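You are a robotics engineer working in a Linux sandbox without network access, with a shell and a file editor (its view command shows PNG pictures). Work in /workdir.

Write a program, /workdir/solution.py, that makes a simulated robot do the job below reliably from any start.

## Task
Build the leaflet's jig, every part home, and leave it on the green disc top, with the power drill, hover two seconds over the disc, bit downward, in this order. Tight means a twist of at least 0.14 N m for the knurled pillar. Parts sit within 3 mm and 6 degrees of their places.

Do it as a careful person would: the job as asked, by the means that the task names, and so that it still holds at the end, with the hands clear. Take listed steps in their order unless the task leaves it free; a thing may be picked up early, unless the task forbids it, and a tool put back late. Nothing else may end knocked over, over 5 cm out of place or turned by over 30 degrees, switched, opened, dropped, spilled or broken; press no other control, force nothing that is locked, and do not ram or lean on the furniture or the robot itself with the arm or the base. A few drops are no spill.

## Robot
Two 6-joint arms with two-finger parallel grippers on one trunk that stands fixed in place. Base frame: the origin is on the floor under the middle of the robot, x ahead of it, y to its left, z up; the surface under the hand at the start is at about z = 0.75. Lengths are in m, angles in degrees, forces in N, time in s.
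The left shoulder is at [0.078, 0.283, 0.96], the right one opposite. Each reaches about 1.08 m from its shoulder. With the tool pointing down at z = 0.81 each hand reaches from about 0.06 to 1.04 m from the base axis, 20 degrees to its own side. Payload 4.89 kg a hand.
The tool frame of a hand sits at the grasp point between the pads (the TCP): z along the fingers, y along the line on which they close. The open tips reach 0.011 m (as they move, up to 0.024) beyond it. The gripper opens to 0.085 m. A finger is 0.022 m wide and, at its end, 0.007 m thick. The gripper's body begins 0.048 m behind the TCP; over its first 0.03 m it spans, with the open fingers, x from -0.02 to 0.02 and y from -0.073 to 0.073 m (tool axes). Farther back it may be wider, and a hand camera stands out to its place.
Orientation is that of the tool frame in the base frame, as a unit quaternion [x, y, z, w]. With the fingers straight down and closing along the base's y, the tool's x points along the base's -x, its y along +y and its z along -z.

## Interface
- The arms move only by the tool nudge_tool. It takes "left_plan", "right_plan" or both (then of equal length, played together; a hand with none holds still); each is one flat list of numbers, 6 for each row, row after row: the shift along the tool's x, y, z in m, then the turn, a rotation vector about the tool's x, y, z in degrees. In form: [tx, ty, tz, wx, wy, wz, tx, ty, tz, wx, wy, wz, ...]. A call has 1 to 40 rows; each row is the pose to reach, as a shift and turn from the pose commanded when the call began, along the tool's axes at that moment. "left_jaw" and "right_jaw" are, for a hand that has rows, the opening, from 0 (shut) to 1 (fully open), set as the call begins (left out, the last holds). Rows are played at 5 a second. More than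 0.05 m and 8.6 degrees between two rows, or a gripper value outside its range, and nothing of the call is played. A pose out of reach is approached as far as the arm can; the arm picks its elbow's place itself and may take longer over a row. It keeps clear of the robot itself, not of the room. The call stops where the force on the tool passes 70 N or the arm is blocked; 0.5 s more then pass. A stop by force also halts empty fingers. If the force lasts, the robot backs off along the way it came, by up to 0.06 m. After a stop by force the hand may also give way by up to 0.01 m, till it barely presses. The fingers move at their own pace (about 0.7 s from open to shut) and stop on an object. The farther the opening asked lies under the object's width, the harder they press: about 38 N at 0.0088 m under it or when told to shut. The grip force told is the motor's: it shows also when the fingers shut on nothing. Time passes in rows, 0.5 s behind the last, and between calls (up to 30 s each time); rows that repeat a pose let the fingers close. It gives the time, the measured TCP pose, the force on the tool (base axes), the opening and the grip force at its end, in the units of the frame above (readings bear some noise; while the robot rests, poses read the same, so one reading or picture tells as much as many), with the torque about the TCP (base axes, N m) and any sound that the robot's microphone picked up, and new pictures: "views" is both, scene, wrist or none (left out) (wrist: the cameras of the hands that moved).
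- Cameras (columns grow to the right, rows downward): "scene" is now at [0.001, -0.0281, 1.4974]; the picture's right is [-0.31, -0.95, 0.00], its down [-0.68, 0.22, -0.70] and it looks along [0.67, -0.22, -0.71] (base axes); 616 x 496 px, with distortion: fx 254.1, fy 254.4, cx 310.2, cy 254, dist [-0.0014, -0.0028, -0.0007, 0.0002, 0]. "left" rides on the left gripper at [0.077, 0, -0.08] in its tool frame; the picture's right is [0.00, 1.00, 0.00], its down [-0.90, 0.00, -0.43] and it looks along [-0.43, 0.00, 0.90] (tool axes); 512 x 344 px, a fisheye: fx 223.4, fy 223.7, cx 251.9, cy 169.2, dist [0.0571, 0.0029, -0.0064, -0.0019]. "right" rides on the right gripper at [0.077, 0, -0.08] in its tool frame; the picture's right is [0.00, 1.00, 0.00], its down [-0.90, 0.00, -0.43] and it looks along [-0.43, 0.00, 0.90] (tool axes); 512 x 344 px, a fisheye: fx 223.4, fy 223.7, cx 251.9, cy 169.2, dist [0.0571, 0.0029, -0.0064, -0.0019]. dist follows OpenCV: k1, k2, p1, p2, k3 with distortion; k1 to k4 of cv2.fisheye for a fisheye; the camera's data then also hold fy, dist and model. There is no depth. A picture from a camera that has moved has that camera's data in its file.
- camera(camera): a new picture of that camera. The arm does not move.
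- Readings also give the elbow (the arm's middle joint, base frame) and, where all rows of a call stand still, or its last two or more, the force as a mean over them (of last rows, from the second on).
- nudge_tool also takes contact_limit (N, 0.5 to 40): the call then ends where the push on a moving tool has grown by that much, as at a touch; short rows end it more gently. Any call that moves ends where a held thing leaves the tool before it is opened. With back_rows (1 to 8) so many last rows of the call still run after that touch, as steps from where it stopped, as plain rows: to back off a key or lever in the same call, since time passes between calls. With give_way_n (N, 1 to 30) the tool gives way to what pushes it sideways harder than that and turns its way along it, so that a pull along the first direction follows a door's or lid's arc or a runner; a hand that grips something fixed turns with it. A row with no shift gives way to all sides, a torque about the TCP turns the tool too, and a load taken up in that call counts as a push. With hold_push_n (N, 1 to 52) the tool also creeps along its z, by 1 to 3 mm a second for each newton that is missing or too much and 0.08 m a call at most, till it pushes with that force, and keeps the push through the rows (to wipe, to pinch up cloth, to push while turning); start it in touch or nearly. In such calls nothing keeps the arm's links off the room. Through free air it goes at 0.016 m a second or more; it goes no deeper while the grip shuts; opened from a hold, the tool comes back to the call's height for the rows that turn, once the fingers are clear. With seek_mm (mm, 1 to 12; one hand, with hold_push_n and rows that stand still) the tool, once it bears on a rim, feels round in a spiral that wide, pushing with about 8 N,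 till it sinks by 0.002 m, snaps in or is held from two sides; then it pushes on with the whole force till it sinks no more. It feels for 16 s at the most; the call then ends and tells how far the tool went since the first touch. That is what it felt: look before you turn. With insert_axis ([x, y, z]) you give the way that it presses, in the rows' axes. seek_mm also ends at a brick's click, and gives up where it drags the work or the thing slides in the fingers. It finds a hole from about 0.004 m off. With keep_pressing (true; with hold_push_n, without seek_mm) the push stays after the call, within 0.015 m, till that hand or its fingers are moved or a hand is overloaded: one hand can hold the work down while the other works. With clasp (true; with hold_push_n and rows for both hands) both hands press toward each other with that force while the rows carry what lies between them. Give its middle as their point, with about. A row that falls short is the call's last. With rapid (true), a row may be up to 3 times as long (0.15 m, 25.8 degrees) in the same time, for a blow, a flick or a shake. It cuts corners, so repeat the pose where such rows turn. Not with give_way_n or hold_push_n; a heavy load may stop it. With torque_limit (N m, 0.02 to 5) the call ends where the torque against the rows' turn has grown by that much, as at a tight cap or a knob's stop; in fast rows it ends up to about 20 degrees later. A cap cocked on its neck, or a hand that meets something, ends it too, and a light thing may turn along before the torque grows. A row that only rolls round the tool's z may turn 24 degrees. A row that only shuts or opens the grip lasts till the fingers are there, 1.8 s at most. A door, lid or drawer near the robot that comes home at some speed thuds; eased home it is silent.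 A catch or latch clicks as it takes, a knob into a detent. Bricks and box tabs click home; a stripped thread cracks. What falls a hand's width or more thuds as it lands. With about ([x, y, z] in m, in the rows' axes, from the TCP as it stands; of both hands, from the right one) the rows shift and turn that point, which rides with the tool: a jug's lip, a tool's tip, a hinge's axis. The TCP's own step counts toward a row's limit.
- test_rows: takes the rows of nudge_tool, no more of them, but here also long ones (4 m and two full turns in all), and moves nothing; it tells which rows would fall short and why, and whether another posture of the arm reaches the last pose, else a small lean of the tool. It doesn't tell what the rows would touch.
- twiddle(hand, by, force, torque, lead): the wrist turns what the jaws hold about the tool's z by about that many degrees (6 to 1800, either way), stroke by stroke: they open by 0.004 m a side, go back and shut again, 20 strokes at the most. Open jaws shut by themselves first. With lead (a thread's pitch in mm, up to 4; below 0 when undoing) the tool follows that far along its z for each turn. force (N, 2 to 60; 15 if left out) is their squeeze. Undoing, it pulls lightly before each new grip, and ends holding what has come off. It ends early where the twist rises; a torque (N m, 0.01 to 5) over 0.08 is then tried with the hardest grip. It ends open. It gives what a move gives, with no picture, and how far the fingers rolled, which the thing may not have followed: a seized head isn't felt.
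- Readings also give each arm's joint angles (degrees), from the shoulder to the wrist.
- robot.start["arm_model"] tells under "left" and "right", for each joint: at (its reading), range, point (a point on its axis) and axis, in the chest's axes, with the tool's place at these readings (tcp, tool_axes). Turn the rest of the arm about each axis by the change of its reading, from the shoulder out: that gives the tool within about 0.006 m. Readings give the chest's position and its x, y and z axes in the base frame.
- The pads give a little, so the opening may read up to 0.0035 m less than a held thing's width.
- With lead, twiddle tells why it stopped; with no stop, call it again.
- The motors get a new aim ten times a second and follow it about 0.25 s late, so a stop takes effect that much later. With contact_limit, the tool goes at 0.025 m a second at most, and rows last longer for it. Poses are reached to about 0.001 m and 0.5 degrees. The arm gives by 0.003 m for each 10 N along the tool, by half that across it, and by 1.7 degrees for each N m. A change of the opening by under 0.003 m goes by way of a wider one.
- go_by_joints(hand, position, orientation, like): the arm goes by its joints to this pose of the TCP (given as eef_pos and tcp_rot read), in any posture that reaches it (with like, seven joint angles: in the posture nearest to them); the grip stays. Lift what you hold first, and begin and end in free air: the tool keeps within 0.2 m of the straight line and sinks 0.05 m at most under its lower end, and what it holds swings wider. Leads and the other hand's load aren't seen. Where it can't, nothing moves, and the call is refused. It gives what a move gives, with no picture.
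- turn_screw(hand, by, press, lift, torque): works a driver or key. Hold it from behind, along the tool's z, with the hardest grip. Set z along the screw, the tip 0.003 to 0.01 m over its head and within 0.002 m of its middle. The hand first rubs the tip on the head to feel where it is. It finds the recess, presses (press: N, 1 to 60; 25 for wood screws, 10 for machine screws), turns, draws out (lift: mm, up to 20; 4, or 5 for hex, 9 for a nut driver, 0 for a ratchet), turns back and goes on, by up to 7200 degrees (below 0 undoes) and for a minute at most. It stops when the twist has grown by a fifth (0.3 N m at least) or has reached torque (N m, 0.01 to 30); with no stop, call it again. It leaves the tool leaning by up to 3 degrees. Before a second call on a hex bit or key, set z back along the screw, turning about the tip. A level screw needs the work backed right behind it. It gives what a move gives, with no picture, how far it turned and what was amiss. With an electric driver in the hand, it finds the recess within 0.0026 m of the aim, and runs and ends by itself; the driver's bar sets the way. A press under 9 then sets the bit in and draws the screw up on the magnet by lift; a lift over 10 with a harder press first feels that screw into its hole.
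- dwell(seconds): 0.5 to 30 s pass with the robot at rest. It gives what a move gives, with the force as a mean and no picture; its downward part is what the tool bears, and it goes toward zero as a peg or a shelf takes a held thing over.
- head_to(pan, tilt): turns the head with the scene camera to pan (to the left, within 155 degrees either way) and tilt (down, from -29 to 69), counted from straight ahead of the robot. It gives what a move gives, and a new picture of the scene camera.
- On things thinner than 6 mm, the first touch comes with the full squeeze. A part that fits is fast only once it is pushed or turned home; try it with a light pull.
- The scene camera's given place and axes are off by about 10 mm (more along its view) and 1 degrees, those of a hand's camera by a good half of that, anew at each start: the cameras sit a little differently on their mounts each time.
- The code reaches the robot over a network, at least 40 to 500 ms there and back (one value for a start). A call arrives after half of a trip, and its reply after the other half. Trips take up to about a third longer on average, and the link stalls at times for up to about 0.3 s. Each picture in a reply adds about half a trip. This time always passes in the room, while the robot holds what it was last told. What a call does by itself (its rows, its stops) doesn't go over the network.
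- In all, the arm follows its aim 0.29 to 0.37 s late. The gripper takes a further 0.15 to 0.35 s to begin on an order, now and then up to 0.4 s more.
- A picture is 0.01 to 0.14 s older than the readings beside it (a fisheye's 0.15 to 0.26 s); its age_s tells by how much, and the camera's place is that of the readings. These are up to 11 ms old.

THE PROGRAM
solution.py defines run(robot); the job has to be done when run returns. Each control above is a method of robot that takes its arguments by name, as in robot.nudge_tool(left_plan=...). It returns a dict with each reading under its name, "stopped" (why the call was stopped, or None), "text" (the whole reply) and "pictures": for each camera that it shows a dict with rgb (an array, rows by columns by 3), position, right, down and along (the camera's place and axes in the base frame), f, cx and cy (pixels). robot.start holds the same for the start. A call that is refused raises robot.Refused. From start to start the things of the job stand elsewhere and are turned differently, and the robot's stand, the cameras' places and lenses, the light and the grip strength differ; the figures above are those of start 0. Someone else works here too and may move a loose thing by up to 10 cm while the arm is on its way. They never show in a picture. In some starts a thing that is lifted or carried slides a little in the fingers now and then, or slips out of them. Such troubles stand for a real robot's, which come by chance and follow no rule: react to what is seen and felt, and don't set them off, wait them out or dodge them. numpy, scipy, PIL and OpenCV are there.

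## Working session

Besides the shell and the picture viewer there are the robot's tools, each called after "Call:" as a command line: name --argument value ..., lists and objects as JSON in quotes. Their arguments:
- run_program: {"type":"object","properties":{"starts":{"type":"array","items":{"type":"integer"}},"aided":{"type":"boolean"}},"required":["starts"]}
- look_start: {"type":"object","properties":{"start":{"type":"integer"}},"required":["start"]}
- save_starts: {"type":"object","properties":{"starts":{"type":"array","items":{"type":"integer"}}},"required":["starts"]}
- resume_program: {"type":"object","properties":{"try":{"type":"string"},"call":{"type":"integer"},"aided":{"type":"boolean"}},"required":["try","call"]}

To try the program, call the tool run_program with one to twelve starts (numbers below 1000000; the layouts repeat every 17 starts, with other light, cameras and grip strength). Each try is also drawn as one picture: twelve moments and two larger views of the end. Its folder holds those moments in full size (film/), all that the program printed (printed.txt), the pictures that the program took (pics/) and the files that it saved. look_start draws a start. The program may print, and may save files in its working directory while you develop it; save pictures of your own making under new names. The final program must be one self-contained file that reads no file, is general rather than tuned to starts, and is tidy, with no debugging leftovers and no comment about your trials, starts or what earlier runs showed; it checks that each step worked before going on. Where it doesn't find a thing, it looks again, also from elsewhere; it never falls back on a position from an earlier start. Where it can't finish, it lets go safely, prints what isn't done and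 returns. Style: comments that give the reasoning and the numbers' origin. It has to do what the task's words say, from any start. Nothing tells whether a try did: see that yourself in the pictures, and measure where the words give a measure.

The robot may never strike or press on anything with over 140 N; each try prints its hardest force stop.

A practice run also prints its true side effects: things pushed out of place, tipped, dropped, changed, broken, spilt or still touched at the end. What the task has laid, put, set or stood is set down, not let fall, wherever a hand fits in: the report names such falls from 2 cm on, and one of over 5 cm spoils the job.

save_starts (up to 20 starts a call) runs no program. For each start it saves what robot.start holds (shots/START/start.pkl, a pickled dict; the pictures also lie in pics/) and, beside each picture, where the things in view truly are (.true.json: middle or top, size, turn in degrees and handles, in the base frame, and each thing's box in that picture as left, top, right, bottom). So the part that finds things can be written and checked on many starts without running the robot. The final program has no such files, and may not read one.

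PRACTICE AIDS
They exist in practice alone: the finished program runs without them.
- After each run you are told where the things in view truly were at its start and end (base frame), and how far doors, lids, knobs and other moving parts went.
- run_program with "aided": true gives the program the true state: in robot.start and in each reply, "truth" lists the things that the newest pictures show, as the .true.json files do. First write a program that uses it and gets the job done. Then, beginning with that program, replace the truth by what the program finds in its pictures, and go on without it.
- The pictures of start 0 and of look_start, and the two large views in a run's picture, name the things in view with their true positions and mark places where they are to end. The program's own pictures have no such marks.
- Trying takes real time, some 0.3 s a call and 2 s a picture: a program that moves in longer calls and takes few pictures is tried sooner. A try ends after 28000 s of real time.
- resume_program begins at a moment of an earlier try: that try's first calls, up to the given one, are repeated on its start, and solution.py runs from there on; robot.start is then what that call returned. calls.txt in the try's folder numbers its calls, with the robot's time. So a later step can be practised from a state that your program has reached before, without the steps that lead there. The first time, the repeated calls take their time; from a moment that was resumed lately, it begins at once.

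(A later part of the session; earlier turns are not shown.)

```bash
cd /workdir && cat src/20_find.py
```

```text
# ---------------------------------------------------------------- board, disc and drill

def spot_board(views, near):
    """The wooden board's pose, or None. It is nearly square, so its yaw counts within a quarter turn."""
    grid = level_grid(near, (0.3, 0.3), BOARD_Z, 0.002)
    for middle, yaw, length, width in rectangles(views, "wood", grid, 5):  # the grate's bars glint in its colour
        if abs(length - BOARD_SIZE[1]) < 0.02 and abs(width - BOARD_SIZE[0]) < 0.025:
            return Pose(middle, wrap(yaw, 90))
    return None


def white_balance(view, board):
    """Channel gains that give the board the colour which it has under a neutral cast."""
    rgb, seen = view.sample(level_grid(board.place, (0.1, 0.1), BOARD_Z, 0.004))
    wood = np.median(rgb[seen & is_colour("wood", rgb)] / view.balance, axis=0)
    return np.array([1.14, 1.0, 0.76]) * wood[1] / wood


def spot_disc(views):
    """The middle of the disc's top face and the share of its rim that shows there.

    The face is bluer than the green shoulder round it, by 0.05 in the logarithm of blue over green.
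    """
    step = 0.004
    grid = level_grid((0.75, -0.3), (0.65, 0.75), DISC_Z, step)
    votes = np.zeros(grid.shape[:2])
    angles = range(0, 360, 4)
    for view in views:
        rgb, seen = view.sample(grid)
        rgb = ndimage.gaussian_filter(rgb, (1, 1, 0))
        seen = ndimage.binary_erosion(seen & (rgb[..., 1] > 60), iterations=3)
        slope = np.stack(np.gradient(np.log((rgb[..., 2] + 4) / (rgb[..., 1] + 4))), -1) * seen[..., None]
        size = np.linalg.norm(slope, axis=-1) + 1e-9
        for out in (heading(a)[:2] for a in angles):
            rim = np.minimum(size / 0.01, 1) * (slope @ out < -0.9 * size)
            votes += ndimage.shift(rim, np.round(-out * DISC_TOP_RADIUS / step), order=0)
    best = np.unravel_index(ndimage.gaussian_filter(votes, 1).argmax(), votes.shape)
    return grid[best], votes[best] / len(angles) / len(views)


def orange_marks(view):
    """The orange patches of a picture: (ray, solid angle)."""
    mask = is_colour("bridge", view.raw * view.balance) & (view.free() > 0)
    _, _, stats, middles = cv2.connectedComponentsWithStats(mask.astype(np.uint8))
    return [(view.ray(m), s[cv2.CC_STAT_AREA] / view.focal[0] ** 2) for s, m in zip(stats[1:], middles[1:])]


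def shows_mark(view, point):
    """Whether a switch of the drill shows within 0.008 of a point; the fingers pass it with 0.012 to spare."""
    line = point - view.place
    return any(np.linalg.norm(np.cross(ray, line)) < 0.008 and size * (line @ line) > 30e-6 for ray, size in orange_marks(view))


def spot_drill(views, floor):
    """The standing drill's pose (foot under its handle, heading of its bit) from its orange marks, or None.

    The leaflet and the bridge show orange too, so both marks must be at their heights in two pictures.
    """
    rays = [(view.place, *mark) for view in views for mark in orange_marks(view)]
    marks = []
    for _, _, height in DRILL_MARKS:
        points = []
        for place, ray, size in rays:
            way = (floor + height - place[2]) / min(ray[2], -1e-6)
            if 0.05 < way < 0.7 and 80e-6 < size * way ** 2 < 900e-6:  # the marks show 150 to 750 square mm
                points.append(place + way * ray)
        groups = [[q for q in points if apart(p, q) < 0.008] for p in points]
        marks.append([(np.median(g, axis=0), len(g)) for g in groups if len(g) > 1])
    spacing = DRILL_MARKS[1][0] - DRILL_MARKS[0][0]
    pairs = [(m + n, switch, release) for (switch, m), (release, n) in itertools.product(*marks)
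             if abs(apart(switch, release) - spacing) < 0.008]
    if not pairs:
        return None
    _, switch, release = max(pairs, key=lambda pair: pair[0])
    yaw = bearing(release - switch)
    return Pose(at(switch - heading(yaw) * DRILL_MARKS[0][0], floor), yaw)


# ---------------------------------------------------------------- pillars and bushes

CUBE = np.array(list(itertools.product(range(-2, 3), repeat=3)))
SCREEN = np.array([p for p in itertools.product(np.arange(-0.0275, 0.028, 0.0025), repeat=2) if np.hypot(*p) < 0.028])


def likeness(part, rgb):
    """0 to 1. Steel is the one neutral colour here: the floor under the grate is teal, the board warm."""
    if part.name == "bush":
        return is_colour("bush", rgb).astype(float)
    r, g, b = (rgb[..., i] + 4 for i in range(3))
    return np.exp(-(np.log(r / b) / 0.2) ** 2 - (np.log(g * g / r / b) / 0.2) ** 2) * np.clip(g / 20 - 1.3, 0, 1)


def spot_parts(views, part, grid, known):
    """Places where a part may be, the likeliest first: round patches of its colour with none round them.

    `known` are balls round other things; what shows there belongs to them.
    """
    radius = np.hypot(*np.mgrid[-16:17, -16:17]) * (grid[1, 0, 0] - grid[0, 0, 0])
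    inside, ring = radius < 0.011, (radius > 0.018) & (radius < 0.024)
    total, count = 0, 0.3  # what only one picture shows counts for less
    for view in views:
        rgb, seen = view.sample(grid)
        rays, lines = view.place - grid, view.place - known[:, :3]
        rays /= np.linalg.norm(rays, axis=-1, keepdims=True)
        # Seen from more than 40 degrees aside, the grate's bars look like steel.
        seen = ndimage.minimum_filter(seen, 21) & (rays[..., 2] > 0.75)
        seen &= np.all(rays @ lines.T < np.sqrt((lines ** 2).sum(1) - (known[:, 3] + 0.01) ** 2), -1)
        score = cv2.filter2D(likeness(part, rgb), -1, inside / inside.sum() - 1.5 * ring / ring.sum())
        total, count = total + ndimage.maximum_filter(score, 11) * seen, count + seen  # its height is not yet known
    score = ndimage.gaussian_filter(total / count, 2)
    peaks = np.argwhere((score == ndimage.maximum_filter(score, 21)) & (score > 0.15))
    return [grid[i, j] for i, j in sorted(peaks, key=lambda p: -score[p[0], p[1]])]


def pierced(part, axis, points, toward, ways):
    """Whether a line from each point (counted from the part's middle) runs through the part."""
    spots = points[:, None] + ways[:, None] * toward
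    along = spots @ axis
    off = (spots ** 2).sum(-1) - along ** 2
    return np.any([(abs(along + part.middle - (low + high) / 2) < (high - low) / 2) & (off < (0.97 * radius) ** 2)
                   for low, high, radius in part.steps], (0, 2))


def part_edges(part, axis, toward):
    """Points and tangents of the rims and flanks that show from a direction."""
    side = unit(np.cross(axis, toward) + 1e-6)
    front = np.cross(side, axis)
    rows = []
    for low, high, radius in part.steps:
        angles = np.linspace(0, 2 * np.pi, round(radius * 2400), endpoint=False)[:, None]
        out, round_ = np.cos(angles) * side + np.sin(angles) * front, np.cos(angles) * front - np.sin(angles) * side
        rows += [np.hstack([axis * (h - part.middle) + radius * out, round_]) for h in (low, high)]
        heights = np.arange(low + 0.001, high, 0.002 / max(axis @ np.cross(toward, side), 0.05))
        rows += [[*(axis * (h - part.middle) + r * side), *axis] for h in heights for r in (-radius, radius)]
    rows = np.vstack(rows)
    rows = rows[~pierced(part, axis, rows[:, :3], toward, np.arange(0.001, 0.03, 0.002))]
    return rows[:, :3], rows[:, 3:]


class PartSight:
    """Scores a pose of a part in one picture: contrast along its edges, times its colour within over that round it."""

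    def __init__(self, view, part):
        self.view, self.part = view, part
        rgb = view.raw * view.balance
        seen = view.free().astype(np.float32)
        slopes = np.gradient(np.log(ndimage.gaussian_filter(rgb, (0.6, 0.6, 0)) + 15), axis=(1, 0))
        self.slopes = [(slope * seen[..., None]).astype(np.float32) for slope in slopes]
        self.colour = np.dstack([likeness(part, rgb) * seen, seen]).astype(np.float32)

    def scores(self, lie, shifts):
        view, (middle, axis) = self.view, lie
        toward = unit(view.place - middle)
        moves = view.project(middle + shifts) - view.project(middle)

        def read(image, pixels):
            return cv2.remap(image, (pixels[:, None] + moves).astype(np.float32), None, cv2.INTER_LINEAR)

        points, tangents = part_edges(self.part, axis, toward)
        pixels = view.project(middle + points)
        along = view.project(middle + points + 1e-4 * tangents) - pixels
        along = (along / np.linalg.norm(along, axis=1, keepdims=True)).astype(np.float32)[..., None, None]
        slope = read(self.slopes[0], pixels) * along[:, 1] - read(self.slopes[1], pixels) * along[:, 0]
        edges = np.tanh(np.sqrt(np.einsum("ijk,ijk->ij", slope, slope)) / 0.25).mean(0)
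        side = unit(np.cross(axis, toward) + 1e-6)
        screen = SCREEN @ np.array([side, np.cross(side, toward)])
        covered = pierced(self.part, axis, screen, toward, np.arange(-0.02, 0.021, 0.002))
        colour = read(self.colour, view.project(middle + screen))
        inside, outside = colour[covered].mean(0), colour[~covered].mean(0)
        return edges * np.maximum(inside[:, 0] / (inside[:, 1] + 0.05) - outside[:, 0] / (outside[:, 1] + 0.05), 0)


def extent(part, axis, way=-UP):
    """How far the part reaches from its middle in a direction; downward, if none is given."""
    return max(radius * np.linalg.norm(np.cross(axis, way)) + (h - part.middle) * (axis @ way)
               for low, high, radius in part.steps for h in (low, high))


def resting(part, near, floors):
    """The ways in which a part may stand or lie on one of the heights `floors`, or stand in a hole there."""
    axes = [turn("z", yaw) @ turn("y", tilt) @ UP for tilt in part.tilts for yaw in range(0, 360, 24 if tilt % 180 else 360)]
    sunk = [floor - part.steps[0][1] for floor in floors if floor > TABLE_Z]
    sunk += [floor - THREAD_DEPTH for floor in floors if floor > BOARD_Z and part is PILLAR]
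    return ([Lie(at(near, floor + extent(part, axis)), axis) for floor in floors for axis in axes]
            + [Lie(at(near, foot + part.middle), UP) for foot in sunk])


def fit_part(views, part, lies, reach):
    """Fits a part, beginning with each of `lies` shifted by up to `reach`. Returns its lie and each view's score."""
    sights = [PartSight(view, part) for view in views]

    def ranked(lies, shifts):
        found = []
        for lie in lies:
            scores = np.mean([sight.scores(lie, shifts) for sight in sights], 0)
            found.append((scores.max(), Lie(lie.middle + shifts[scores.argmax()], lie.axis)))
        return sorted(found, key=lambda pair: -pair[0])

    def refined(lie):
        standing = abs(lie.axis[2]) > 0.999
        for swing, step in ((0.2, 0.001), (0.1, 0.0007), (0.1, 0.0005), (0.05, 0.0003)):
            side = unit(np.cross(lie.axis, UP) + 1e-6)
            swings = [(0, 0)] if standing else itertools.product((-swing, 0, swing), repeat=2)
            axes = [unit(lie.axis + a * side + b * np.cross(side, lie.axis)) for a, b in swings]
            score, lie = ranked([Lie(lie.middle, axis) for axis in axes], CUBE * step)[0]
        return score * (1.1 if standing else 1), lie  # two more unknowns fit any picture a little better

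    rough = [lie for _, lie in ranked(lies, level_grid((0, 0), (reach, reach), 0, 0.0015).reshape(-1, 3))]
    _, lie = max(map(refined, rough[:3] + [lie for lie in rough[3:] if lie.axis[2] > 0.999]), key=lambda pair: pair[0])
    scores = [sight.scores(lie, np.zeros((1, 3)))[0] for sight in sights]
    if lie.axis[2] > 0.999:  # the pictures give the height within 0.003; what it stands on gives it better
        heights = [other.middle[2] for other in lies if other.axis[2] > 0.999]
        lie = Lie(at(lie.middle, min(heights, key=lambda z: abs(z - lie.middle[2]))), UP)
    return lie, scores
```

```bash
cd /workdir && cat src/30_hand.py
```

```text
# ---------------------------------------------------------------- the room and the arms

CLEARANCE = 0.008  # of a thing that is carried low: the arm cuts a corner by half of that


class Room:
    """The things found so far, for the arms to keep clear of: the robot's own moves don't heed the room."""

    def __init__(self):
        self.disc = None
        self.things = {}  # name: (pose, shape)

    def gap(self, balls, skip=()):
        """The least distance of balls (rows of x, y, z, radius) from all things but those named."""
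        points = balls[:, :3]
        gaps = [points[:, 2] - (0 if "table" in skip else TABLE_Z)]
        if self.disc is not None and "disc" not in skip:
            out, over = np.linalg.norm(points[:, :2] - self.disc[:2], axis=1), points[:, 2] - DISC_Z
            shoulder = 0.6 * (out - DISC_TOP_RADIUS) + 0.8 * over - 0.015
            gaps.append(np.max([out - DISC_RADIUS, over, shoulder], 0))
        for name, (pose, shape) in self.things.items():
            local = (points - pose.place) @ turn("z", pose.yaw)
            for middle, half, rounding in () if name in skip else shape:
                over = abs(local - middle) - half
                gaps.append(np.linalg.norm(np.maximum(over, 0), axis=1) + np.minimum(over.max(1), 0) - rounding)
        return float((np.min(gaps, 0) - balls[:, 3]).min())


def balls_of(pose, shape):
    """Balls that fill a shape so closely that no part fits between them."""
    return np.array([(*within(pose, np.add(middle, spot)), rounding) for middle, half, rounding in shape for spot in
                     itertools.product(*(np.linspace(-h, h, int(np.ceil(2 * h / (0.015 + 3 * rounding))) + 1) for h in half))])


def moved(balls, place, axes):
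    return np.hstack([balls[:, :3] @ axes.T + place, balls[:, 3:]])


def held(balls, place, axes):
    """Balls in the axes of the tool that holds them."""
    return np.hstack([(balls[:, :3] - place) @ axes, balls[:, 3:]])


def gripper_balls(width, slack):
    """The fingertips' balls are smaller by `slack`: they may come that much nearer to things than the rest."""
    tip = finger_reach(width)
    balls = [(0, 0, -0.1, 0.037), (0.082, 0, -0.095, 0.024), (0.05, 0, -0.1, 0.018), (-0.038, 0, -0.098, 0.02)]
    for side in (-1, 1):
        balls += [(x, side * (width / 2 + 0.004), tip - back, 0.004 - slack)
                  for x in (-0.007, 0.007) for back in (0.004, 0.018)]
        balls += [(0, side * (width / 2 + 0.008), tip - 0.036, 0.015), (0, side * (width / 2 + 0.014), -0.045, 0.02),
                  (0, side * 0.05, -0.068, 0.023), (0, side * 0.018, -0.068, 0.023)]
    return np.array(balls)


class Arm:
    """Reach and clearance of one arm. A goal is a tool pose, (place, axes).

    From the robot's arm model: upper arm 0.425 and forearm 0.392 long, a step of 0.134 inward, a neck of 0.1,
    and 0.242 from the wrist's middle to the TCP. The arm keeps its elbow up, as it starts.
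    """

    def __init__(self, start, side, room):
        self.side, self.room = side, room
        self.root = np.add(start["arm_model"][side]["point"][0], start["chest position"])
        self.outward = np.sign(self.root[1])
        self.place = None  # of the TCP
        self.load = np.zeros((0, 4))  # what the hand carries, as balls in the tool's axes

    def handy(self, yaw):
        """Of the two yaws at which the fingers close along the same line, the one that turns the wrist less."""
        return wrap(yaw + 20 * self.outward, 180) - 20 * self.outward

    def posture(self, place, axes):
        """The last joint's angle, and balls that cover the links, or None where the arm can't work."""
        wrist = place - 0.242 * axes[:, 2]
        span = max(apart(wrist, self.root), 0.2)
        out = heading(bearing(wrist - self.root) + self.outward * np.degrees(np.arcsin(0.134 / span)))
        left = np.array([-out[1], out[0], 0])
        neck = np.cross(axes[:, 2], left)
        square = np.linalg.norm(neck)  # near zero, two wrist joints line up
        neck /= square + 1e-9
        roll = np.degrees(np.arctan2(neck @ axes[:, 1], -neck @ axes[:, 0]))
        knuckle = wrist - 0.1 * neck
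        end = knuckle + self.outward * 0.134 * left
        reach = np.linalg.norm(end - self.root)
        if span < 0.25 or square < 0.35 or abs(roll) > 172 or not 0.2 < reach < 0.808:
            return roll, None
        along = (end - self.root) / reach
        part = (0.425 ** 2 - 0.392 ** 2 + reach ** 2) / (2 * reach)
        elbow = self.root + along * part + np.cross(along, left) * np.sqrt(0.425 ** 2 - part ** 2)
        links = ((elbow, end, 10, 0.045), (end + self.outward * 0.02 * left, knuckle, 5, 0.045),
                 (knuckle - 0.025 * neck, wrist, 4, 0.045), (wrist - 0.025 * axes[:, 2], place - 0.13 * axes[:, 2], 5, 0.043))
        return roll, np.vstack([np.linspace((*a, r), (*b, r), n) for a, b, n, r in links])

    def route(self, goals, step=0.045, swing=8.0):
        """Rows from the first goal through the others, within the robot's limits of 0.05 m and 8.6 degrees."""
        rows = []
        for (p, a), (q, b) in zip(goals, goals[1:]):
            # The shortest turn may cross the last joint's end stop: then that joint's share is laid out apart.
            first, last = self.posture(p, a)[0], self.posture(q, b)[0]
            if abs(last - first) < 120:
                first = last = 0.0
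            a = a @ turn("z", -first)
            rotation = Rotation.from_matrix(a.T @ b @ turn("z", -last)).as_rotvec()
            angle = np.degrees(np.linalg.norm(rotation)) + abs(last - first)
            n = int(max(np.linalg.norm(q - p) / step, angle / swing)) + 1
            rows += [(p + (q - p) * t, a @ Rotation.from_rotvec(rotation * t).as_matrix() @ turn("z", first + (last - first) * t))
                     for t in np.arange(1, n + 1) / n]
        return rows

    def gap(self, goals, width, skip=(), load=None, slack=0.0):
        """The least clearance on the way through the goals; -1 out of reach. The gripper may touch `skip`."""
        gripper = np.vstack([gripper_balls(width, slack), self.load if load is None else load])
        rolls = [self.posture(*goal)[0] for goal in goals]
        if load is not None and np.any(abs(np.diff(rolls)) >= 120):  # the wrist would unwind and tip the load
            return -1.0
        least, before = 1.0, None
        for place, axes in goals[:1] + self.route(goals, 0.025, 12.0):
            roll, links = self.posture(place, axes)
            if links is not None and (before is None or abs(roll - before) < 90):
                least = min(least, self.room.gap(links))
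            elif place is not self.place:  # where the arm stands, it may be a little beyond the planning's limits
                return -1.0
            least = min(least, self.room.gap(moved(gripper, place, axes), skip))
            before = roll
        return least


# opening: before the grip. entry: the thing's pose and shape. miss: from the planned grip to the TCP, in the tool's axes.
Hold = namedtuple("Hold", "grip opening width weight entry miss")


class Hand(Arm):
    """Moves, grips and looks."""

    def __init__(self, robot, side, room):
        super().__init__(robot.start, side, room)
        self.robot = robot
        self.mount, self.balance = np.zeros(6), np.ones(3)
        self.heard = ""
        self.thing = None  # the name of what it holds
        self.hold = None
        self.trail = []  # the goals that it has passed with that thing
        self.lost = None  # (name, place) of what last fell out of the fingers
        self.read(robot.start)

    def read(self, reply):
        self.reply = reply
        self.place = np.array(reply[self.side + "_eef_pos"])
        self.axes = Rotation.from_quat(reply[self.side + "_tcp_rot"]).as_matrix()
        self.aim = self.now  # the commanded pose, from which the robot counts its rows
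        self.width = reply[self.side + "_width"]
        self.force = np.array(reply.get(self.side + "_mean force", reply[self.side + "_wrist_force"]))
        self.twist = np.dot(reply[self.side + "_ft_torque"], self.axes[:, 2])
        self.heard += "".join(line for line in reply["text"].split("\n") if line.startswith("heard"))

    @property
    def now(self):
        return self.place, self.axes

    def play(self, rows, opening=None, **options):
        """Plays rows of shifts and turns in the tool's axes. Returns why the call stopped, or None."""
        options[self.side + "_plan"] = [float(v) for row in rows for v in row]
        if opening is not None:
            options[self.side + "_jaw"] = float(np.clip(opening / OPENING, 0, 1))
        place, axes = self.aim
        place, axes = place + axes @ rows[-1][:3], axes @ Rotation.from_rotvec(rows[-1][3:], degrees=True).as_matrix()
        try:
            self.read(self.robot.nudge_tool(**options))
        except self.robot.Refused as why:
            raise Trouble(f"a move was refused: {why}") from None
        # Each move ends with a fresh error of about 0.001, so the measured place only slowly corrects the aim.
        if not self.reply["stopped"] and "hold_push_n" not in options and np.linalg.norm(place - self.place) < 0.01:
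            self.aim = place + (self.place - place) * 0.25, axes
        return self.reply["stopped"]

    def go(self, *goals, step=0.045, swing=8.0, opening=None, **options):
        """Straight lines through the goals. Only a move that was meant to touch may be stopped."""
        left = goals
        while left:
            start, start_axes = self.aim
            rows = self.route([self.aim, *left], step, swing)
            count = min(39, int(160 / swing)) if len(rows) > 20 else 20  # a call turns by less than a half turn
            rows, left = rows[:count] + rows[-1:] * (len(rows) <= count), rows[count:]
            stopped = self.play([(*(place - start) @ start_axes,
                                  *Rotation.from_matrix(start_axes.T @ axes).as_rotvec(degrees=True))
                                 for place, axes in rows], opening, **options)
            if self.thing:
                self.trail += rows[:np.argmin([np.linalg.norm(p - self.place) for p, _ in rows])] if stopped else rows
            self.check()
            if stopped and not options:
                raise Trouble(f"the {self.side} hand was stopped: {stopped}")
            if stopped:
                return stopped
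        return None

    def way_to(self, goal, width):
        """Goals of a clear way there, or None: straight, else slantwise up, over the things or round them."""
        ends = min(self.gap([self.now], width), self.gap([goal], width)) - 0.002
        back = heading(bearing(self.root - goal[0]))
        ways = [[goal]] + [[(at(self.place + (goal[0] - self.place) * t, goal[0][2]), goal[1]), goal] for t in (0.5, 0.35, 0.2)]
        ways += [[(at(place + back * away, max(place[2], z)), axes) for place, axes in (self.now, goal)] + [goal]
                 for z in (0.86, 0.89, 0.92, 0.96, 1.04, 1.12) for away in (0.0, 0.08, 0.16)]
        return next((way for need in (0.02, 0.008) for way in ways
                     if self.gap([self.now] + way, width) > np.clip(ends, -0.01, need)), None)

    def travel(self, goal, opening=None, **pace):
        way = self.way_to(goal, max(self.width, opening or 0))
        if way is None:
            raise Trouble(f"the {self.side} hand has no clear way")
        self.go(*way, opening=opening, **pace)

    def carry_low(self, *goals):
        """Carries the held thing over the goals' places, slowly and close over all that lies between.

        A turned part that falls even 0.05 can roll off the table. Carried low, it stays where it slips.
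        """
        balls = np.vstack([gripper_balls(self.width, 0), self.load])

        def lowest(place, axes):
            around = np.vstack([moved(balls, at(place, 0) + CLEARANCE * heading(yaw), axes) for yaw in (0, 90, 180, 270)])
            z = TABLE_Z
            while (gap := self.room.gap(around + (0, 0, z, 0))) < CLEARANCE - 1e-4:
                z += max(CLEARANCE - gap, 0.001)
            return at(place, z), axes

        rows = [lowest(*row) for row in [self.aim] + self.route([self.aim, *goals], CLEARANCE, 4.0)]
        # Each step is cleared by a little more than the last, as the thing may have slid down meanwhile.
        rows = [raised(row, 0.15 * max(row[0][2] - rows[0][0][2], 0)) for row in rows]
        if max(place[2] for place, _ in rows) > self.place[2] + 0.1 or self.gap(rows, self.width) < 0.003:
            self.go(raised(self.aim, 0.025), step=0.01)  # something tall is in the way
            self.travel(raised(goals[-1], 0.025))
            return
        self.go(rows[0], step=0.01)
        if self.go(*rows[1:], contact_limit=4):
            raise Trouble(f"the {self.thing} met something on its way")

    def feel(self, shift, limit):
        """Moves till it pushes with `limit`; rows of 0.003 end that gently. Tells whether it touched."""
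        return self.go((self.aim[0] + shift, self.aim[1]), step=0.003, swing=4.0, contact_limit=limit) is not None

    def rest(self, opening=None, rows=3, **options):
        return self.play(np.zeros((rows, 6)), opening, **options)

    def holds(self, width, doubt=0.0055):
        """The pads give by up to 0.0035, and a thing may sit a little askew."""
        return abs(self.width - width) < doubt and self.reply[self.side + "_grasp_force"] > 8

    def grasp(self, grip, thing, width, weight, doubt=0.0055):
        """Feels its way to the grip from just before it, and shuts the fingers.

        0.0095 under the width gives the full grip. If the thing slips, the fingers then can't snap at a part of it.
        """
        if self.feel(grip[0] - self.aim[0], 6) and (grip[0] - self.place) @ grip[1][:, 2] > 0.004:
            raise Trouble(f"the fingers met something on the way to the {thing}")
        opening = self.width
        self.rest(width - doubt - 0.004)
        if not self.holds(width, doubt):
            self.rest(opening)
            raise Trouble(f"the fingers missed the {thing}")
        miss = (self.place - grip[0]) @ self.axes * (1, 0, 1)  # along y the fingers centre the thing
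        self.hold = Hold(grip, opening, self.width, weight, self.room.things.pop(thing), miss)
        self.thing, self.load, self.trail = thing, held(balls_of(*self.hold.entry), *self.now), []

    def placing(self, goal):
        """The goal that brings the held thing to where the planned grip would have it."""
        return goal[0] + goal[1] @ self.hold.miss, goal[1]

    def check(self):
        thing = self.thing
        if thing is None or self.holds(self.hold.width):
            return
        self.rest()  # the fingers may still be on their way
        if self.width > 0.004 and self.holds(self.width):
            self.hold = self.hold._replace(width=self.width)
            raise Trouble(f"the {thing} shifted in the fingers")
        self.lost = thing, self.place
        self.let_go(self.hold.opening)
        raise Trouble(f"the {thing} slipped out of the fingers")

    def let_go(self, opening):
        self.thing, self.load = None, self.load[:0]
        self.rest(opening)

    def set_down(self, goal, doubt):
        """Lowers the thing over the goal till something bears its weight, and lets go if that is at the goal's height."""
        goal = self.placing(goal)
        self.go((at(goal[0], self.aim[0][2]), goal[1]), step=0.015, swing=4.0)
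        if not self.feel(goal[0] - UP * 0.012 - self.aim[0], self.hold.weight):
            raise Trouble(f"nothing bears the {self.thing}")
        if self.place[2] - goal[0][2] > doubt:
            raise Trouble(f"something lies under the {self.thing}")
        self.let_go(self.hold.opening)

    def put_back(self, higher=0.0):
        """Retraces the way that the held thing came, and sets it down where it was taken."""
        thing, grip = self.thing, self.hold.grip
        trail = list(itertools.takewhile(lambda goal: np.linalg.norm(goal[0] - self.place) > 0.02, self.trail))
        self.go(raised(self.aim, 2 * higher), *(raised(goal, higher) for goal in trail[::-1] if apart(goal[0], grip[0]) > 0.003),
                step=0.05, swing=8.5)
        self.set_down(grip, 0.04)
        self.room.things[thing] = self.hold.entry

    def withdraw(self):
        """Frees the hand and draws it back into free air. What it holds may have slid down, or sit in a hole."""
        if self.thing:
            self.put_back(0.01)
        for _ in range(3):
            if self.gap([self.now], self.width) < 0.015:
                self.go(backed(self.now, 0.04), step=0.02)

    def look(self):
        reply = self.robot.camera(camera=self.side)
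        return View(reply["pictures"][self.side], self.mount, self.balance, self.width)

    def look_at(self, target, distances, yaws, leans=(0, 15, 30), sides=(0.0,), sight=10):
        """A picture from the first clear pose that has the target `sight` degrees off the fingers' direction.

        The picture's middle lies at 25 degrees; beyond it the fingers begin to hide things.
        """
        for distance, lean, side, yaw in itertools.product(distances, leans, sides, yaws):
            axes = tool(yaw, lean)
            goal = target + axes @ ((0, side, 0) - CAMERA_AT - distance * turn("y", -sight) @ UP), axes
            if self.gap([goal], self.width) > 0.02 and self.way_to(goal, self.width):
                self.travel(goal)
                return self.look()
        return None
```

```bash
cd /workdir && cat src/35_drill.py src/36_jig.py
```

```text
# ---------------------------------------------------------------- ways to hold the drill

CARRY_Z = BOARD_Z + 0.018  # of the drill's foot on its way over table and board: too low for a fall to harm


def head_grip(drill, lean, flip, skew):
    """From above, over the centre of mass, so that the drill hangs upright. Leaning back gains reach.

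    The housing narrows toward the chuck, so the drill hangs on the pads' rear edges, 0.011 to 0.018 behind the
    TCP. Beyond a lean of 35 degrees the TCP must stay over the bit's axis, for the gripper's body to clear it.
    """
    point = DRILL_HEAD + (np.interp(lean, (0, 30, 40), (0.012, 0.015, 0.018)), 0, np.interp(lean, (35, 45), (0.003, 0.009)))
    return within(drill, point), tool(drill.yaw + 180 + skew, lean) @ turn("z", flip)


def handle_grip(drill, side):
    """From the side, fingers before and behind the handle: with the bit down, the drill lies on one of them.

    The fingers point 22 degrees down, so that the camera under them clears the board.
    """
    return within(drill, DRILL_HANDLE), tool(drill.yaw - 90 * side, 68)


def carrying(start, end, style):
    """Goals that carry the drill upright from over one pose to over another."""
    return [head_grip(Pose(at(start.place + (end.place - start.place) * t, CARRY_Z),
                           start.yaw + wrap(end.yaw - start.yaw) * t), *style) for t in np.linspace(0, 1, 4)]


def hovering(disc, height, side, yaw):
    """The tool pose that puts the bit straight down, its tip `height` over the disc's middle."""
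    axes = turn("z", yaw) @ turn("y", 90)
    return disc + UP * height + axes @ (DRILL_HANDLE - DRILL_TIP), axes @ tool(-90 * side, 68)


def plan_hover(arm, drill):
    """The clearest way from the standing drill to the hover: (clearance, side, goals from the grip on)."""
    best = (-1.0, None, None)
    for side in (1, -1):
        grip = handle_grip(drill, side)
        gap = arm.gap([backed(grip, 0.07), grip], OPENING, ("drill",))
        if gap <= 0:
            continue
        load = held(balls_of(drill, DRILL_SHAPE), *grip)
        clear = (at(grip[0] + 0.06 * heading(bearing(arm.root - grip[0])), DISC_Z + 0.16), grip[1])
        for off in (0, -25, 25):  # the fingers point about along the arm
            yaw = bearing(arm.room.disc - arm.root) + off + side * 112
            way = [raised(grip, 0.03), clear, hovering(arm.room.disc, 0.13, side, yaw), hovering(arm.room.disc, 0.05, side, yaw)]
            least = min(gap, arm.gap(way, HANDLE_DEPTH, ("drill", "board", "table"), load))
            if least > best[0] + 0.005:
                best = (least, side, way)
    return best


def plan_carry(arms, start, end):
    """An arm and a head grip that can take the drill from one pose to another, or None.

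    With the camera toward the chuck the hand can lean by 30 degrees; turned round (flip), by 45.
    """
    styles = [(lean, 0, 0) for lean in range(0, 31, 5)]
    styles += [(lean, 180, skew) for skew in (0, 6, -6) for lean in (35, 40, 45)]
    for style, arm in itertools.product(styles, arms):
        grips = [head_grip(pose, *style) for pose in (start, end)]
        if all(arm.gap([raised(backed(grip, 0.03), 0.05), grip], OPENING, ("drill",)) > 0.012 for grip in grips):
            load = held(balls_of(start, DRILL_SHAPE), *grips[0])
            if arm.gap(carrying(start, end, style), HEAD_WIDTH, ("drill", "board", "table"), load) > 0.012:
                return arm, style
    return None


def plan_stand(left, right, drill, board):
    """Where on the board to stand the drill, so that the right hand has room to take it by the handle."""
    stands = []
    for x, y, off in itertools.product((-0.045, 0.0), (-0.055, 0.0, 0.055), (0, -15, 15, -30)):
        middle = within(board, (x, y, 0))
        for side in (1, -1):
            yaw = bearing(middle - right.root) - 8 + off + 90 * side
            stand = Pose(middle - heading(yaw) * DRILL_SHAPE[0][0][0], yaw)
            grip = handle_grip(stand, side)
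            gap = min(right.gap([grip], OPENING, ("drill", "board", "table")), right.room.gap(balls_of(stand, DRILL_SHAPE), ("drill", "board", "table")))
            stands.append((min(gap, 0.03) - 1e-4 * abs(wrap(yaw - drill.yaw)), gap, stand))
    for _, gap, stand in sorted(stands, key=lambda s: -s[0]):
        if gap > 0.012 and plan_hover(right, stand)[0] > 0.012 and plan_carry((left, right), drill, stand):
            return stand
    return None


# ---------------------------------------------------------------- ways to hold the jig's parts

STROKE = 165  # degrees a stroke: within the last joint's range, and the camera stays off the drill's side
SPARE = 0.016  # the fingers open this much wider than a plate


def grip_height(part):
    """Of the TCP over the part's foot: the tips end 0.002 over the gripped step's lower edge."""
    return part.steps[1][0] + 0.002 + TIPS


def plan_part_grip(arm, part, lie, skip):
    """The clearest grip from above on a standing part, and the opening for it; or None."""
    place = lie.middle + UP * (grip_height(part) - part.middle)
    for opening in (0.046, 0.034):
        def gap(yaw):
            return min(arm.gap([(place + UP * 0.05, tool(yaw)), (place, tool(yaw))], opening, skip), 0.015)
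        yaw = max((0, -30, 30, -60, 60, -90, 90), key=gap)
        if gap(yaw) > 0.002:
            return (place, tool(yaw)), opening
    return None


def fingertip_way(arm, point, yaw, lean, flip, width, name):
    """A fingertip grip and the upright hand over it, or False if there is no room.

    The tips end 0.004 past the point, so at any lean they stay within 0.012 under it.
    """
    def goal(point, lean):
        axes = tool(yaw, lean) @ turn("z", flip)
        return point - axes[:, 2] * (TIPS - 0.004), axes

    grip = goal(point, lean)
    upright = goal(at(point, BOARD_Z + 0.06), 0)
    ways = [grip], [backed(grip, 0.05), grip, raised(grip, 0.04), upright]
    return all(arm.gap(way, width + 0.013, (name,), slack=0.006) > 0.008 for way in ways) and (grip, upright)


def plan_righting(arm, part, lie, name, spots):
    """How to stand a fallen part on one of the spots: (way at the grip, way at the spot, opening), or None.

    The hand leans toward the part's foot to take it and the other way to set it down, by about half of the tilt
    each time. Where that can't be done at once, the part is first laid on its side, across the arm's line.
    """
    tilt, width = tilt_of(lie.axis), 2 * part.steps[1][2]
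    yaws = [bearing(-lie.axis)] if tilt < 172 else range(0, 360, 45)
    point = lie.middle + UP * max(0.0125 - extent(part, lie.axis), 0)
    # (point, width, yaw, lean, flip, the same lean at the spot, the point's height there, the yaws there)
    options = [(point, width, yaw, (tilt - end) / 2 + off, flip, (end - tilt) / 2 + off, height, ends)
               for end, height, ends in ((0, part.middle, range(0, 360, 30)), (90, 0.0125, (60, -60)))
               for off, flip, yaw in itertools.product((0, 10, -10, 20, -20, 30, -30, 45, -45), (180, 0), yaws)]
    # With no room beside its flanks, it is taken by its ends or askew; the fingers then turn it as they shut.
    for yaw in yaws[0] + np.array([0, 20, -20, 45, -45, 70, -70]):
        ahead, behind = (extent(part, lie.axis, heading(yaw) * side) for side in (1, -1))
        between = point + heading(yaw) * (ahead - behind) / 2 - UP * 0.004
        options += [(between, ahead + behind, yaw + 90, 0, flip, 0, 0.009, (150, 30)) for flip in (0, 180)]
    for point, width, yaw, lean, flip, end_lean, height, ends in options:
        take = max(abs(lean), abs(end_lean)) < 66 and fingertip_way(arm, point, yaw, lean, flip, width, name)
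        for spot, end_yaw in itertools.product(spots, sorted(ends, key=lambda y: abs(wrap(y - yaw)))) if take else ():
            put = fingertip_way(arm, spot + UP * height, end_yaw, end_lean, flip, width, name)
            if put:
                return take, put, width + 0.013
    return None


def plate_grip(plate, pose, yaw, lean=0):
    """Across the plate's middle, the tips 0.002 over its support."""
    c, s, _ = heading(lean)
    return pose.place + UP * (0.002 - plate.thick + finger_reach(plate.width) * c + 0.011 * s), tool(yaw, lean)


def plan_plate_grip(arm, plate, pose, leans=(0,)):
    """The most upright clear grip as (yaw, lean), or None."""
    skip = (plate.name, "board", "disc" if pose.place[2] > DISC_Z else "table")
    for lean, yaw in itertools.product(leans, (arm.handy(pose.yaw), arm.handy(pose.yaw) + 180)):
        grip = plate_grip(plate, pose, yaw, lean)
        if arm.gap([backed(grip, 0.04), grip, raised(grip, 0.035)], plate.width + SPARE, skip, slack=0.008) > 0.01:
            return yaw, lean
    return None


def plan_strokes(arm, hole):
    """The clearest range for the wrist's strokes over a hole: (clearance, the yaw at which they begin).

    A loose pillar doesn't count: the one nearest to the base is taken first.
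    """
    def gap(yaw):
        goals = [(hole + UP * z, tool(yaw - STROKE * t)) for z, t in ((0.06, 0), (0.03, 0), (0.03, 0.5), (0.03, 1))]
        return min(arm.gap(goals, 0.036, ("base", "bridge", "board", "pillar 1", "pillar 2")), 0.03)
    return max(((gap(yaw), yaw) for yaw in (30, 45, 15, 60, 0, 75, 90)), key=lambda pair: pair[0])


def hole_of(plate, pose, index):
    return within(pose, (plate.holes[index][0], 0, 0))


def jig_shape(fitted, bridged):
    """Of the base with all that is on it."""
    pieces = [(PLATE_SHAPE[BASE], 0, 0)] + [(PLATE_SHAPE[BRIDGE], 0, BRIDGE_UP)] * bridged
    pieces += [(PART_SHAPE[part], BASE.holes[index][0], BRIDGE_UP * (part is BUSH) + part.middle - part.steps[0][1])
               for part, index in fitted]
    return [(np.add(middle, (x, 0, z)), half, rounding) for shape, x, z in pieces for middle, half, rounding in shape]


def plan_site(arm, base, board):
    """Where to build: where the base lies, unless the drill's bit hangs in the wrist's way there."""
    def gap(pose):
        return min(plan_strokes(arm, hole_of(BASE, pose, index))[0] for index in (0, 3))

    if gap(base) > 0.018:
        return base
    yaw = base.yaw + wrap(board.yaw + 90 - base.yaw, 180)
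    sites = [Pose(within(board, (x, y, BASE.thick)), yaw) for x in (0.075, 0.063, -0.06) for y in (0, 0.015, 0.03, 0.045, 0.06)]
    sites = [s for s in sites if arm.room.gap(balls_of(s, PLATE_SHAPE[BASE]), ("base", "board", "table")) > 0.018]
    return max([base] + sites, key=lambda s: min(gap(s), 0.025))


def plan_handover(left, right, board):
    """A pose on the board where the left hand can set the jig down and the right hand can take it, or None."""
    for lean, (x, y) in itertools.product((0, 10, 20), ((-0.04, -0.05), (-0.04, 0.0), (0.0, -0.05), (-0.04, 0.05))):
        place = within(board, (x, y, BASE.thick))
        pose = Pose(place, bearing(place - right.root) - 8)
        if plan_plate_grip(left, BASE, pose) and plan_plate_grip(right, BASE, pose, (lean,)):
            return pose
    return None
```

```bash
cd /workdir && sed -n 1,330p src/40_job.py
```

```text
# ---------------------------------------------------------------- the job

TRIES = 8  # of each step


class Job:
    def __init__(self, robot):
        self.robot, self.room = robot, Room()
        self.left, self.right = Hand(robot, "left", self.room), Hand(robot, "right", self.room)
        self.board = self.drill = self.drill_home = None
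        self.plates = {}  # plate: pose
        self.fitted = set()  # (part, hole) for what has been let go in its hole
        self.bridged = False
        self.unsure = False  # about where the loose parts are
        self.hindered = False  # in the last try to grip a plate

    def attempt(self, step, *args):
        """Every step begins with empty hands and a look, so after a mishap it can begin again."""
        for _ in range(TRIES):
            try:
                step(*args)
                return True
            except Trouble as why:
                print(f"{step.__name__.replace('_', ' ')}: {why}")
                self.recover()
        return False

    def recover(self):
        self.unsure = True
        for hand in (self.left, self.right):
            for _ in range(3):
                try:
                    hand.withdraw()
                    break
                except Trouble as why:
                    print(f"drawing back: {why}")
            if hand.lost:
                self.note_fall(*hand.lost)
                hand.lost = None

    def note_fall(self, name, place):
        """What fell is sought under the place where the hand lost it."""
        place = at(place, self.floor(place))
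        if name == "drill":
            self.note_drill(Pose(place, self.drill.yaw))
        for plate in (plate for plate in (BASE, BRIDGE) if plate.name == name):
            self.note(plate, Pose(place + UP * plate.thick, self.plates[plate].yaw))

    def park(self, hand):
        goal = np.array([0.42, 0.52 * hand.outward, 1.2]), DOWN
        if np.linalg.norm(goal[0] - hand.place) > 0.05:
            hand.travel(goal)

    def floor(self, place):
        if apart(place, self.room.disc) < DISC_RADIUS:
            return DISC_Z
        return BOARD_Z if covers(self.board, BOARD_SIZE, place) else TABLE_Z

    def supports(self, points):
        """The heights on which small parts would lie at the points: the table's, the board's or a plate's."""
        heights = [covers(pose, (plate.length, plate.width), points) * pose.place[2] for plate, pose in self.plates.items()]
        return np.max(heights + [np.where(covers(self.board, BOARD_SIZE, points), BOARD_Z, TABLE_Z)], 0)

    def note(self, plate, pose):
        """Once the bridge is on, the two plates' poses go together."""
        poses = {plate: pose}
        if self.bridged:
            base = pose.place - UP * BRIDGE_UP * (plate is BRIDGE)
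            poses = {BASE: Pose(base, pose.yaw), BRIDGE: Pose(base + UP * BRIDGE_UP, pose.yaw)}
            self.room.things.pop("bridge", None)
        self.plates.update(poses)
        plate = BASE if self.bridged else plate
        self.room.things[plate.name] = self.plates[plate], jig_shape(self.fitted, self.bridged) if plate is BASE else PLATE_SHAPE[plate]

    def note_drill(self, pose):
        self.drill = pose
        self.room.things["drill"] = pose, DRILL_SHAPE

    def note_part(self, part, name, middle):
        self.room.things[name] = Pose(middle, 0), PART_SHAPE[part]

    def note_fitted(self, part, index, fitted=True):
        (self.fitted.add if fitted else self.fitted.discard)((part, index))
        self.note(BASE, self.plates[BASE])

    # ------------------------------------------------------------ finding things

    def survey(self):
        # Till the drill is found, the hands stay above its height everywhere over the table.
        self.room.things = {"unseen": (Pose(np.array([0.9, 0.0, TABLE_Z]), 0), (((0, 0, 0), (0.5, 1.0, 0.25), 0),))}
        self.plates = {}
        first = [View(picture) for picture in self.robot.start["pictures"].values()]
        self.find_disc(first)
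        near = self.find_plates(first)
        self.park(self.right)
        # The loose parts lie before the board and beside it; the drill stands behind it, toward the disc.
        views = self.overview(near + (-0.11, 0, 0), 0.37)
        views += filter(None, [self.left.look_at(near + (0.19, -0.18, 0.12), (0.36, 0.42, 0.5), (yaw,), (20, 35), sight=25)
                               for yaw in (-10, -50)])
        self.calibrate(self.left, views)
        self.locate_board(near, views)
        self.balance(self.left, views)
        self.note_drill(spot_drill(views, TABLE_Z) or self.search_drill(self.left, near + (0.19, -0.18, -0.03), -25))
        del self.room.things["unseen"]
        self.note_loose(views[:3])
        # Near pictures with the wrist rolled either way tell the camera's shift from its tilt.
        views += filter(None, [self.left.look_at(self.plates[BRIDGE].place, (0.17, 0.21, 0.27, 0.36), yaws, (0,), (0.0, 0.05))
                               for yaws in ((-85, -60), (45, 25))])
        self.calibrate(self.left, views)
        self.park(self.left)
        views = list(filter(None, [self.right.look_at(near, (0.2, 0.24, 0.3, 0.36, 0.44), bearing(near - self.right.root) + offs,
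                                                      (0, 15, 30, 40)) for offs in np.array([(-60, -35, -20), (60, 35, 20)])]))
        self.park(self.right)
        self.calibrate(self.right, views, known=True)
        self.balance(self.right, views)

    def overview(self, middle, distance):
        return list(filter(None, [self.left.look_at(middle + (0, y, 0), distance + np.array([0, 0.05, 0.12]), (0, -30))
                                  for y in (0.08, -0.08, -0.22)]))

    def find_disc(self, first):
        for target in (spot_disc(first)[0], (0.7, -0.45, DISC_Z), (0.7, -0.15, DISC_Z), (0.55, -0.7, DISC_Z)):
            views = [self.right.look_at(np.array(target), (0.34, 0.42, 0.5), (yaw,), sight=25) for yaw in (-20, 20)]
            if all(views):
                middle, share = spot_disc(views)
                if share > 0.2:
                    self.room.disc = middle
                    return
        raise Trouble("the disc is not in sight")

    def find_plates(self, first):
        """A rough place between the two plates, from the first pictures or else from a sweep of the left hand."""
        sweep = (self.left.look_at(np.array([x, y, BOARD_Z]), (0.42, 0.5), (0,))
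                 for x, y in ((0.7, 0.25), (0.7, 0.0), (0.6, 0.5), (0.9, 0.2)))
        for view in filter(None, itertools.chain(first, sweep)):
            poses = [spot_plate(view, plate, BOARD_Z + plate.thick) for plate in (BASE, BRIDGE)]
            if all(poses) and apart(poses[0].place, poses[1].place) < 0.2:
                return (poses[0].place + poses[1].place) / 2
        raise Trouble("the jig's plates are not in sight")

    def calibrate(self, hand, views, known=False):
        """Finds how the hand's camera really sits: only then do the plates' edges agree in all its pictures."""
        poses = self.plates or {plate: next(filter(None, (spot_plate(v, plate, BOARD_Z + plate.thick) for v in views)), None)
                                for plate in (BASE, BRIDGE)}
        if not (views and all(poses.values())):
            raise Trouble("the jig's plates are not in sight")
        poses, mount, share = fit_plates(views, poses, hand.mount, known)
        if share < 0.25:
            raise Trouble(f"the {hand.side} camera's pictures of the plates don't agree")
        hand.mount = mount
        for plate, pose in poses.items():
            self.note(plate, Pose(pose.place, wrap(pose.yaw + 90, 180) - 90))

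    def locate_board(self, near, views=()):
        """The board lies loose, so it is sought anew before anything is stood on it."""
        views = list(views)
        for yaw in (0, -45, 30, -80):
            if yaw or not views:
                views += filter(None, [self.left.look_at(near, (0.33, 0.4, 0.48), (yaw,))])
            board = views and spot_board(views, near)
            if board:
                self.board = board
                self.room.things["board"] = board, BOARD_SHAPE
                return
        raise Trouble("the board is not in sight")

    def balance(self, hand, views):
        hand.balance = white_balance(views[1 % len(views)], self.board)
        for view in views:
            view.balance = hand.balance

    def loose(self, part):
        """The names of the loose parts of a kind, the nearest to the base first."""
        names = [name for name in self.room.things if name.startswith(part.name)]
        return sorted(names, key=lambda name: apart(self.room.things[name][0].place, self.plates[BASE].place))

    def forget(self, part):
        for name in self.loose(part):
            del self.room.things[name]

    def note_loose(self, views, ruled_out=()):
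        """Notes the likeliest places of the parts that are still to be fitted."""
        known = np.vstack([balls_of(self.drill, DRILL_SHAPE)] + [(*self.hole(*fit) + UP * 0.008, 0.013) for fit in self.fitted])
        grid = level_grid(self.board.place + (-0.05, -0.04, 0), (0.3, 0.4), 0, 0.0015)
        grid[..., 2] = self.supports(grid) + PILLAR.middle
        for part in (PILLAR, BUSH):
            self.forget(part)
            found = [place for place in spot_parts(views, part, grid, known) if all(apart(place, other) > 0.025 for other in ruled_out)]
            for n, place in enumerate(found[:2 - sum(fit[0] is part for fit in self.fitted)]):
                self.note_part(part, f"{part.name} {n + 1}", place)
        self.unsure = False

    def find_part(self, part):
        """The name and lie of a loose part. After a mishap, and where none is found, the hand looks round."""
        ruled_out = []
        sweeps = [(-0.08, 0.37), (-0.18, 0.29), (0.02, 0.29), (-0.12, 0.25), (0.12, 0.37)]  # (x from the board, height)
        for sweep in sweeps if self.unsure else [None] + sweeps:
            views = sweep and self.overview(self.board.place + (sweep[0], 0, 0), sweep[1])
            if views and sweep is sweeps[0]:
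                self.locate_board(self.board.place, views)
            for _ in range(2 if views else 1):
                if views:
                    self.note_loose(views, ruled_out)
                for name in self.loose(part)[:1]:
                    near = self.room.things.pop(name)[0].place
                    lie = self.inspect(part, near)
                    if lie:
                        self.note_part(part, name, lie.middle)
                        return name, lie
                    ruled_out.append(near)
        raise Trouble(f"no {part.name} is in sight")

    def inspect(self, part, near):
        """Two near looks, from straight above and aslant, tell how a part lies there, if one does."""
        views = [self.left.look_at(near, (0.17, 0.22, 0.3), yaws, (0,), sight=sight)
                 for yaws, sight in (((0, -45, 45), 0), ((-45, 0, 45, -90), 30))]
        if not all(views):
            return None
        floors = set(self.supports(near + np.array([0.02 * heading(yaw) for yaw in range(0, 360, 45)])))
        lie, scores = fit_part(views, part, resting(part, near, floors), 0.018)
        if np.mean(scores) < 0.14 or min(scores) < 0.08 or any(apart(lie.middle, self.hole(*fit)) < 0.01 for fit in self.fitted):
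            return None
        return lie

    def hole(self, part, index):
        plate = BASE if part is PILLAR else BRIDGE
        return hole_of(plate, self.plates[plate], index)

    def locate(self, hand, plate):
        """Looks at a plate from near by; if it isn't there, from farther off and other sides."""
        for distances, off in (((0.17, 0.21, 0.27, 0.36), 0), ((0.3, 0.38, 0.45), 40), ((0.38, 0.45), -30)):
            for _ in range(2):  # a plate that is found elsewhere gets another look
                guess = self.plates[plate]
                yaws = np.add((hand.handy(guess.yaw), -45 * hand.outward, 0), off)
                view = hand.look_at(guess.place, distances, yaws, sides=(0.0, 0.06, -0.06))
                pose = view and match_plate(view, plate, guess, self.floor)
                if not pose:
                    break
                self.note(plate, pose)
                if apart(pose.place, guess.place) < 0.03 and off == 0:
                    return
                distances, off = (0.17, 0.21, 0.27, 0.36), 0
        raise Trouble(f"the {plate.name} is not in sight")

    def confirm(self, hand, plate):
        """A last picture from just over a plate, as someone may have moved it meanwhile."""
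        pose = match_plate(hand.look(), plate, self.plates[plate], self.floor, 0.1)
        if pose is None or apart(pose.place, self.plates[plate].place) > 0.004:
            raise Trouble(f"the {plate.name} is no longer where it was")

    def search_drill(self, hand, near, facing):
        """Pictures from both sides of the bit show both marks; more are taken till they do."""
        views = []
        for off, distances in ((22, (0.3, 0.36, 0.44)), (-22, (0.3, 0.36, 0.44)), (-50, (0.33, 0.42, 0.5)),
                               (45, (0.33, 0.42, 0.5)), (0, (0.45, 0.55)), (-80, (0.4, 0.5))):
            views += filter(None, [hand.look_at(near + UP * 0.16, distances, (facing + off,), (20, 35), sight=25)])
            for floor in (TABLE_Z, BOARD_Z):
                pose = spot_drill(views, floor)
                if pose and self.floor(pose.place) == floor:
                    return pose
        raise Trouble("the drill is not in sight")

    # ------------------------------------------------------------ taking things

    def take_part(self, part):
        """Grips a loose part from above. One that has fallen over is first stood up."""
        hand = self.left
        name, lie = self.find_part(part)
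        for _ in range(4):
            if tilt_of(lie.axis) < 9:
                plan = plan_part_grip(hand, part, lie, (name, "board" if self.floor(lie.middle) == BOARD_Z else "table"))
                if plan is None:
                    raise Trouble(f"there is no room to grip the {name}")
                self.approach_part(part, name, lie, *plan)
                hand.grasp(plan[0], name, 2 * part.steps[1][2], 3)
                return
            lie = self.inspect(part, self.stand_up(part, name, lie))
            if lie is None:
                break
            self.note_part(part, name, lie.middle)
        raise Trouble(f"the {name} does not stand")

    def approach_part(self, part, name, lie, grip, opening):
        hand = self.left
        hand.travel(backed(grip, 0.05), opening)
        if PartSight(hand.look(), part).scores(lie, CUBE * 0.0005).max() < 0.08:
            raise Trouble(f"the {name} is no longer where it was")
        hand.go(backed(grip, 0.03), step=0.02)

    def stand_up(self, part, name, lie):
        """Returns where the part was set down: on the board's free front strip, between its holes, if there is room."""
        hand = self.left
        spots = [within(self.board, (x, y, 0)) for x in (-0.08, -0.05) for y in (-0.065, 0, 0.065)]
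        spots += [at(within(self.board, (-0.17, y, 0)), TABLE_Z) for y in (-0.07, 0, 0.07)]
        spots = [spot for spot in spots if self.room.gap(np.array([[*spot, 0]]), (name, "board", "table")) > 0.03]
        plan = plan_righting(hand, part, lie, name, spots)
        if plan is None:
            raise Trouble(f"there is no room to take the fallen {name}")
        (grip, over_grip), (goal, over_goal), opening = plan
        self.approach_part(part, name, lie, grip, opening)
        hand.grasp(grip, name, 0.03, 3, doubt=0.018)  # any grip on it will do
        hand.carry_low(over_grip, over_goal, goal)
        hand.set_down(goal, 0.008)
        middle = hand.place + hand.axes[:, 2] * (TIPS - 0.004)
        hand.go(backed(hand.now, 0.05), step=0.02)
        return middle

    def take_plate(self, hand, plate, leans=(0,)):
        """Grips a plate across its middle. Returns the hand's yaw and lean."""
        if self.hindered and not self.bridged:
            self.draw_bridge_away()
        self.hindered = True
        top = BRIDGE if self.bridged else plate  # the bridge hides most of the base
        self.locate(hand, top)
        pose = self.plates[plate]
        style = plan_plate_grip(hand, plate, pose, leans)
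        if style is None:
            raise Trouble(f"there is no room to grip the {plate.name}")
        grip = plate_grip(plate, pose, *style)
        hand.travel(backed(grip, 0.05), plate.width + SPARE)
        self.confirm(hand, top)
        hand.go(backed(grip, 0.03), step=0.02)
        hand.grasp(grip, plate.name, plate.width, 6 if self.bridged else 3)
        self.hindered = False
        return style

    def draw_bridge_away(self):
        """If the bridge lies close to the base or leans on it, shut fingertips draw it to 0.085 from the base's line."""
```

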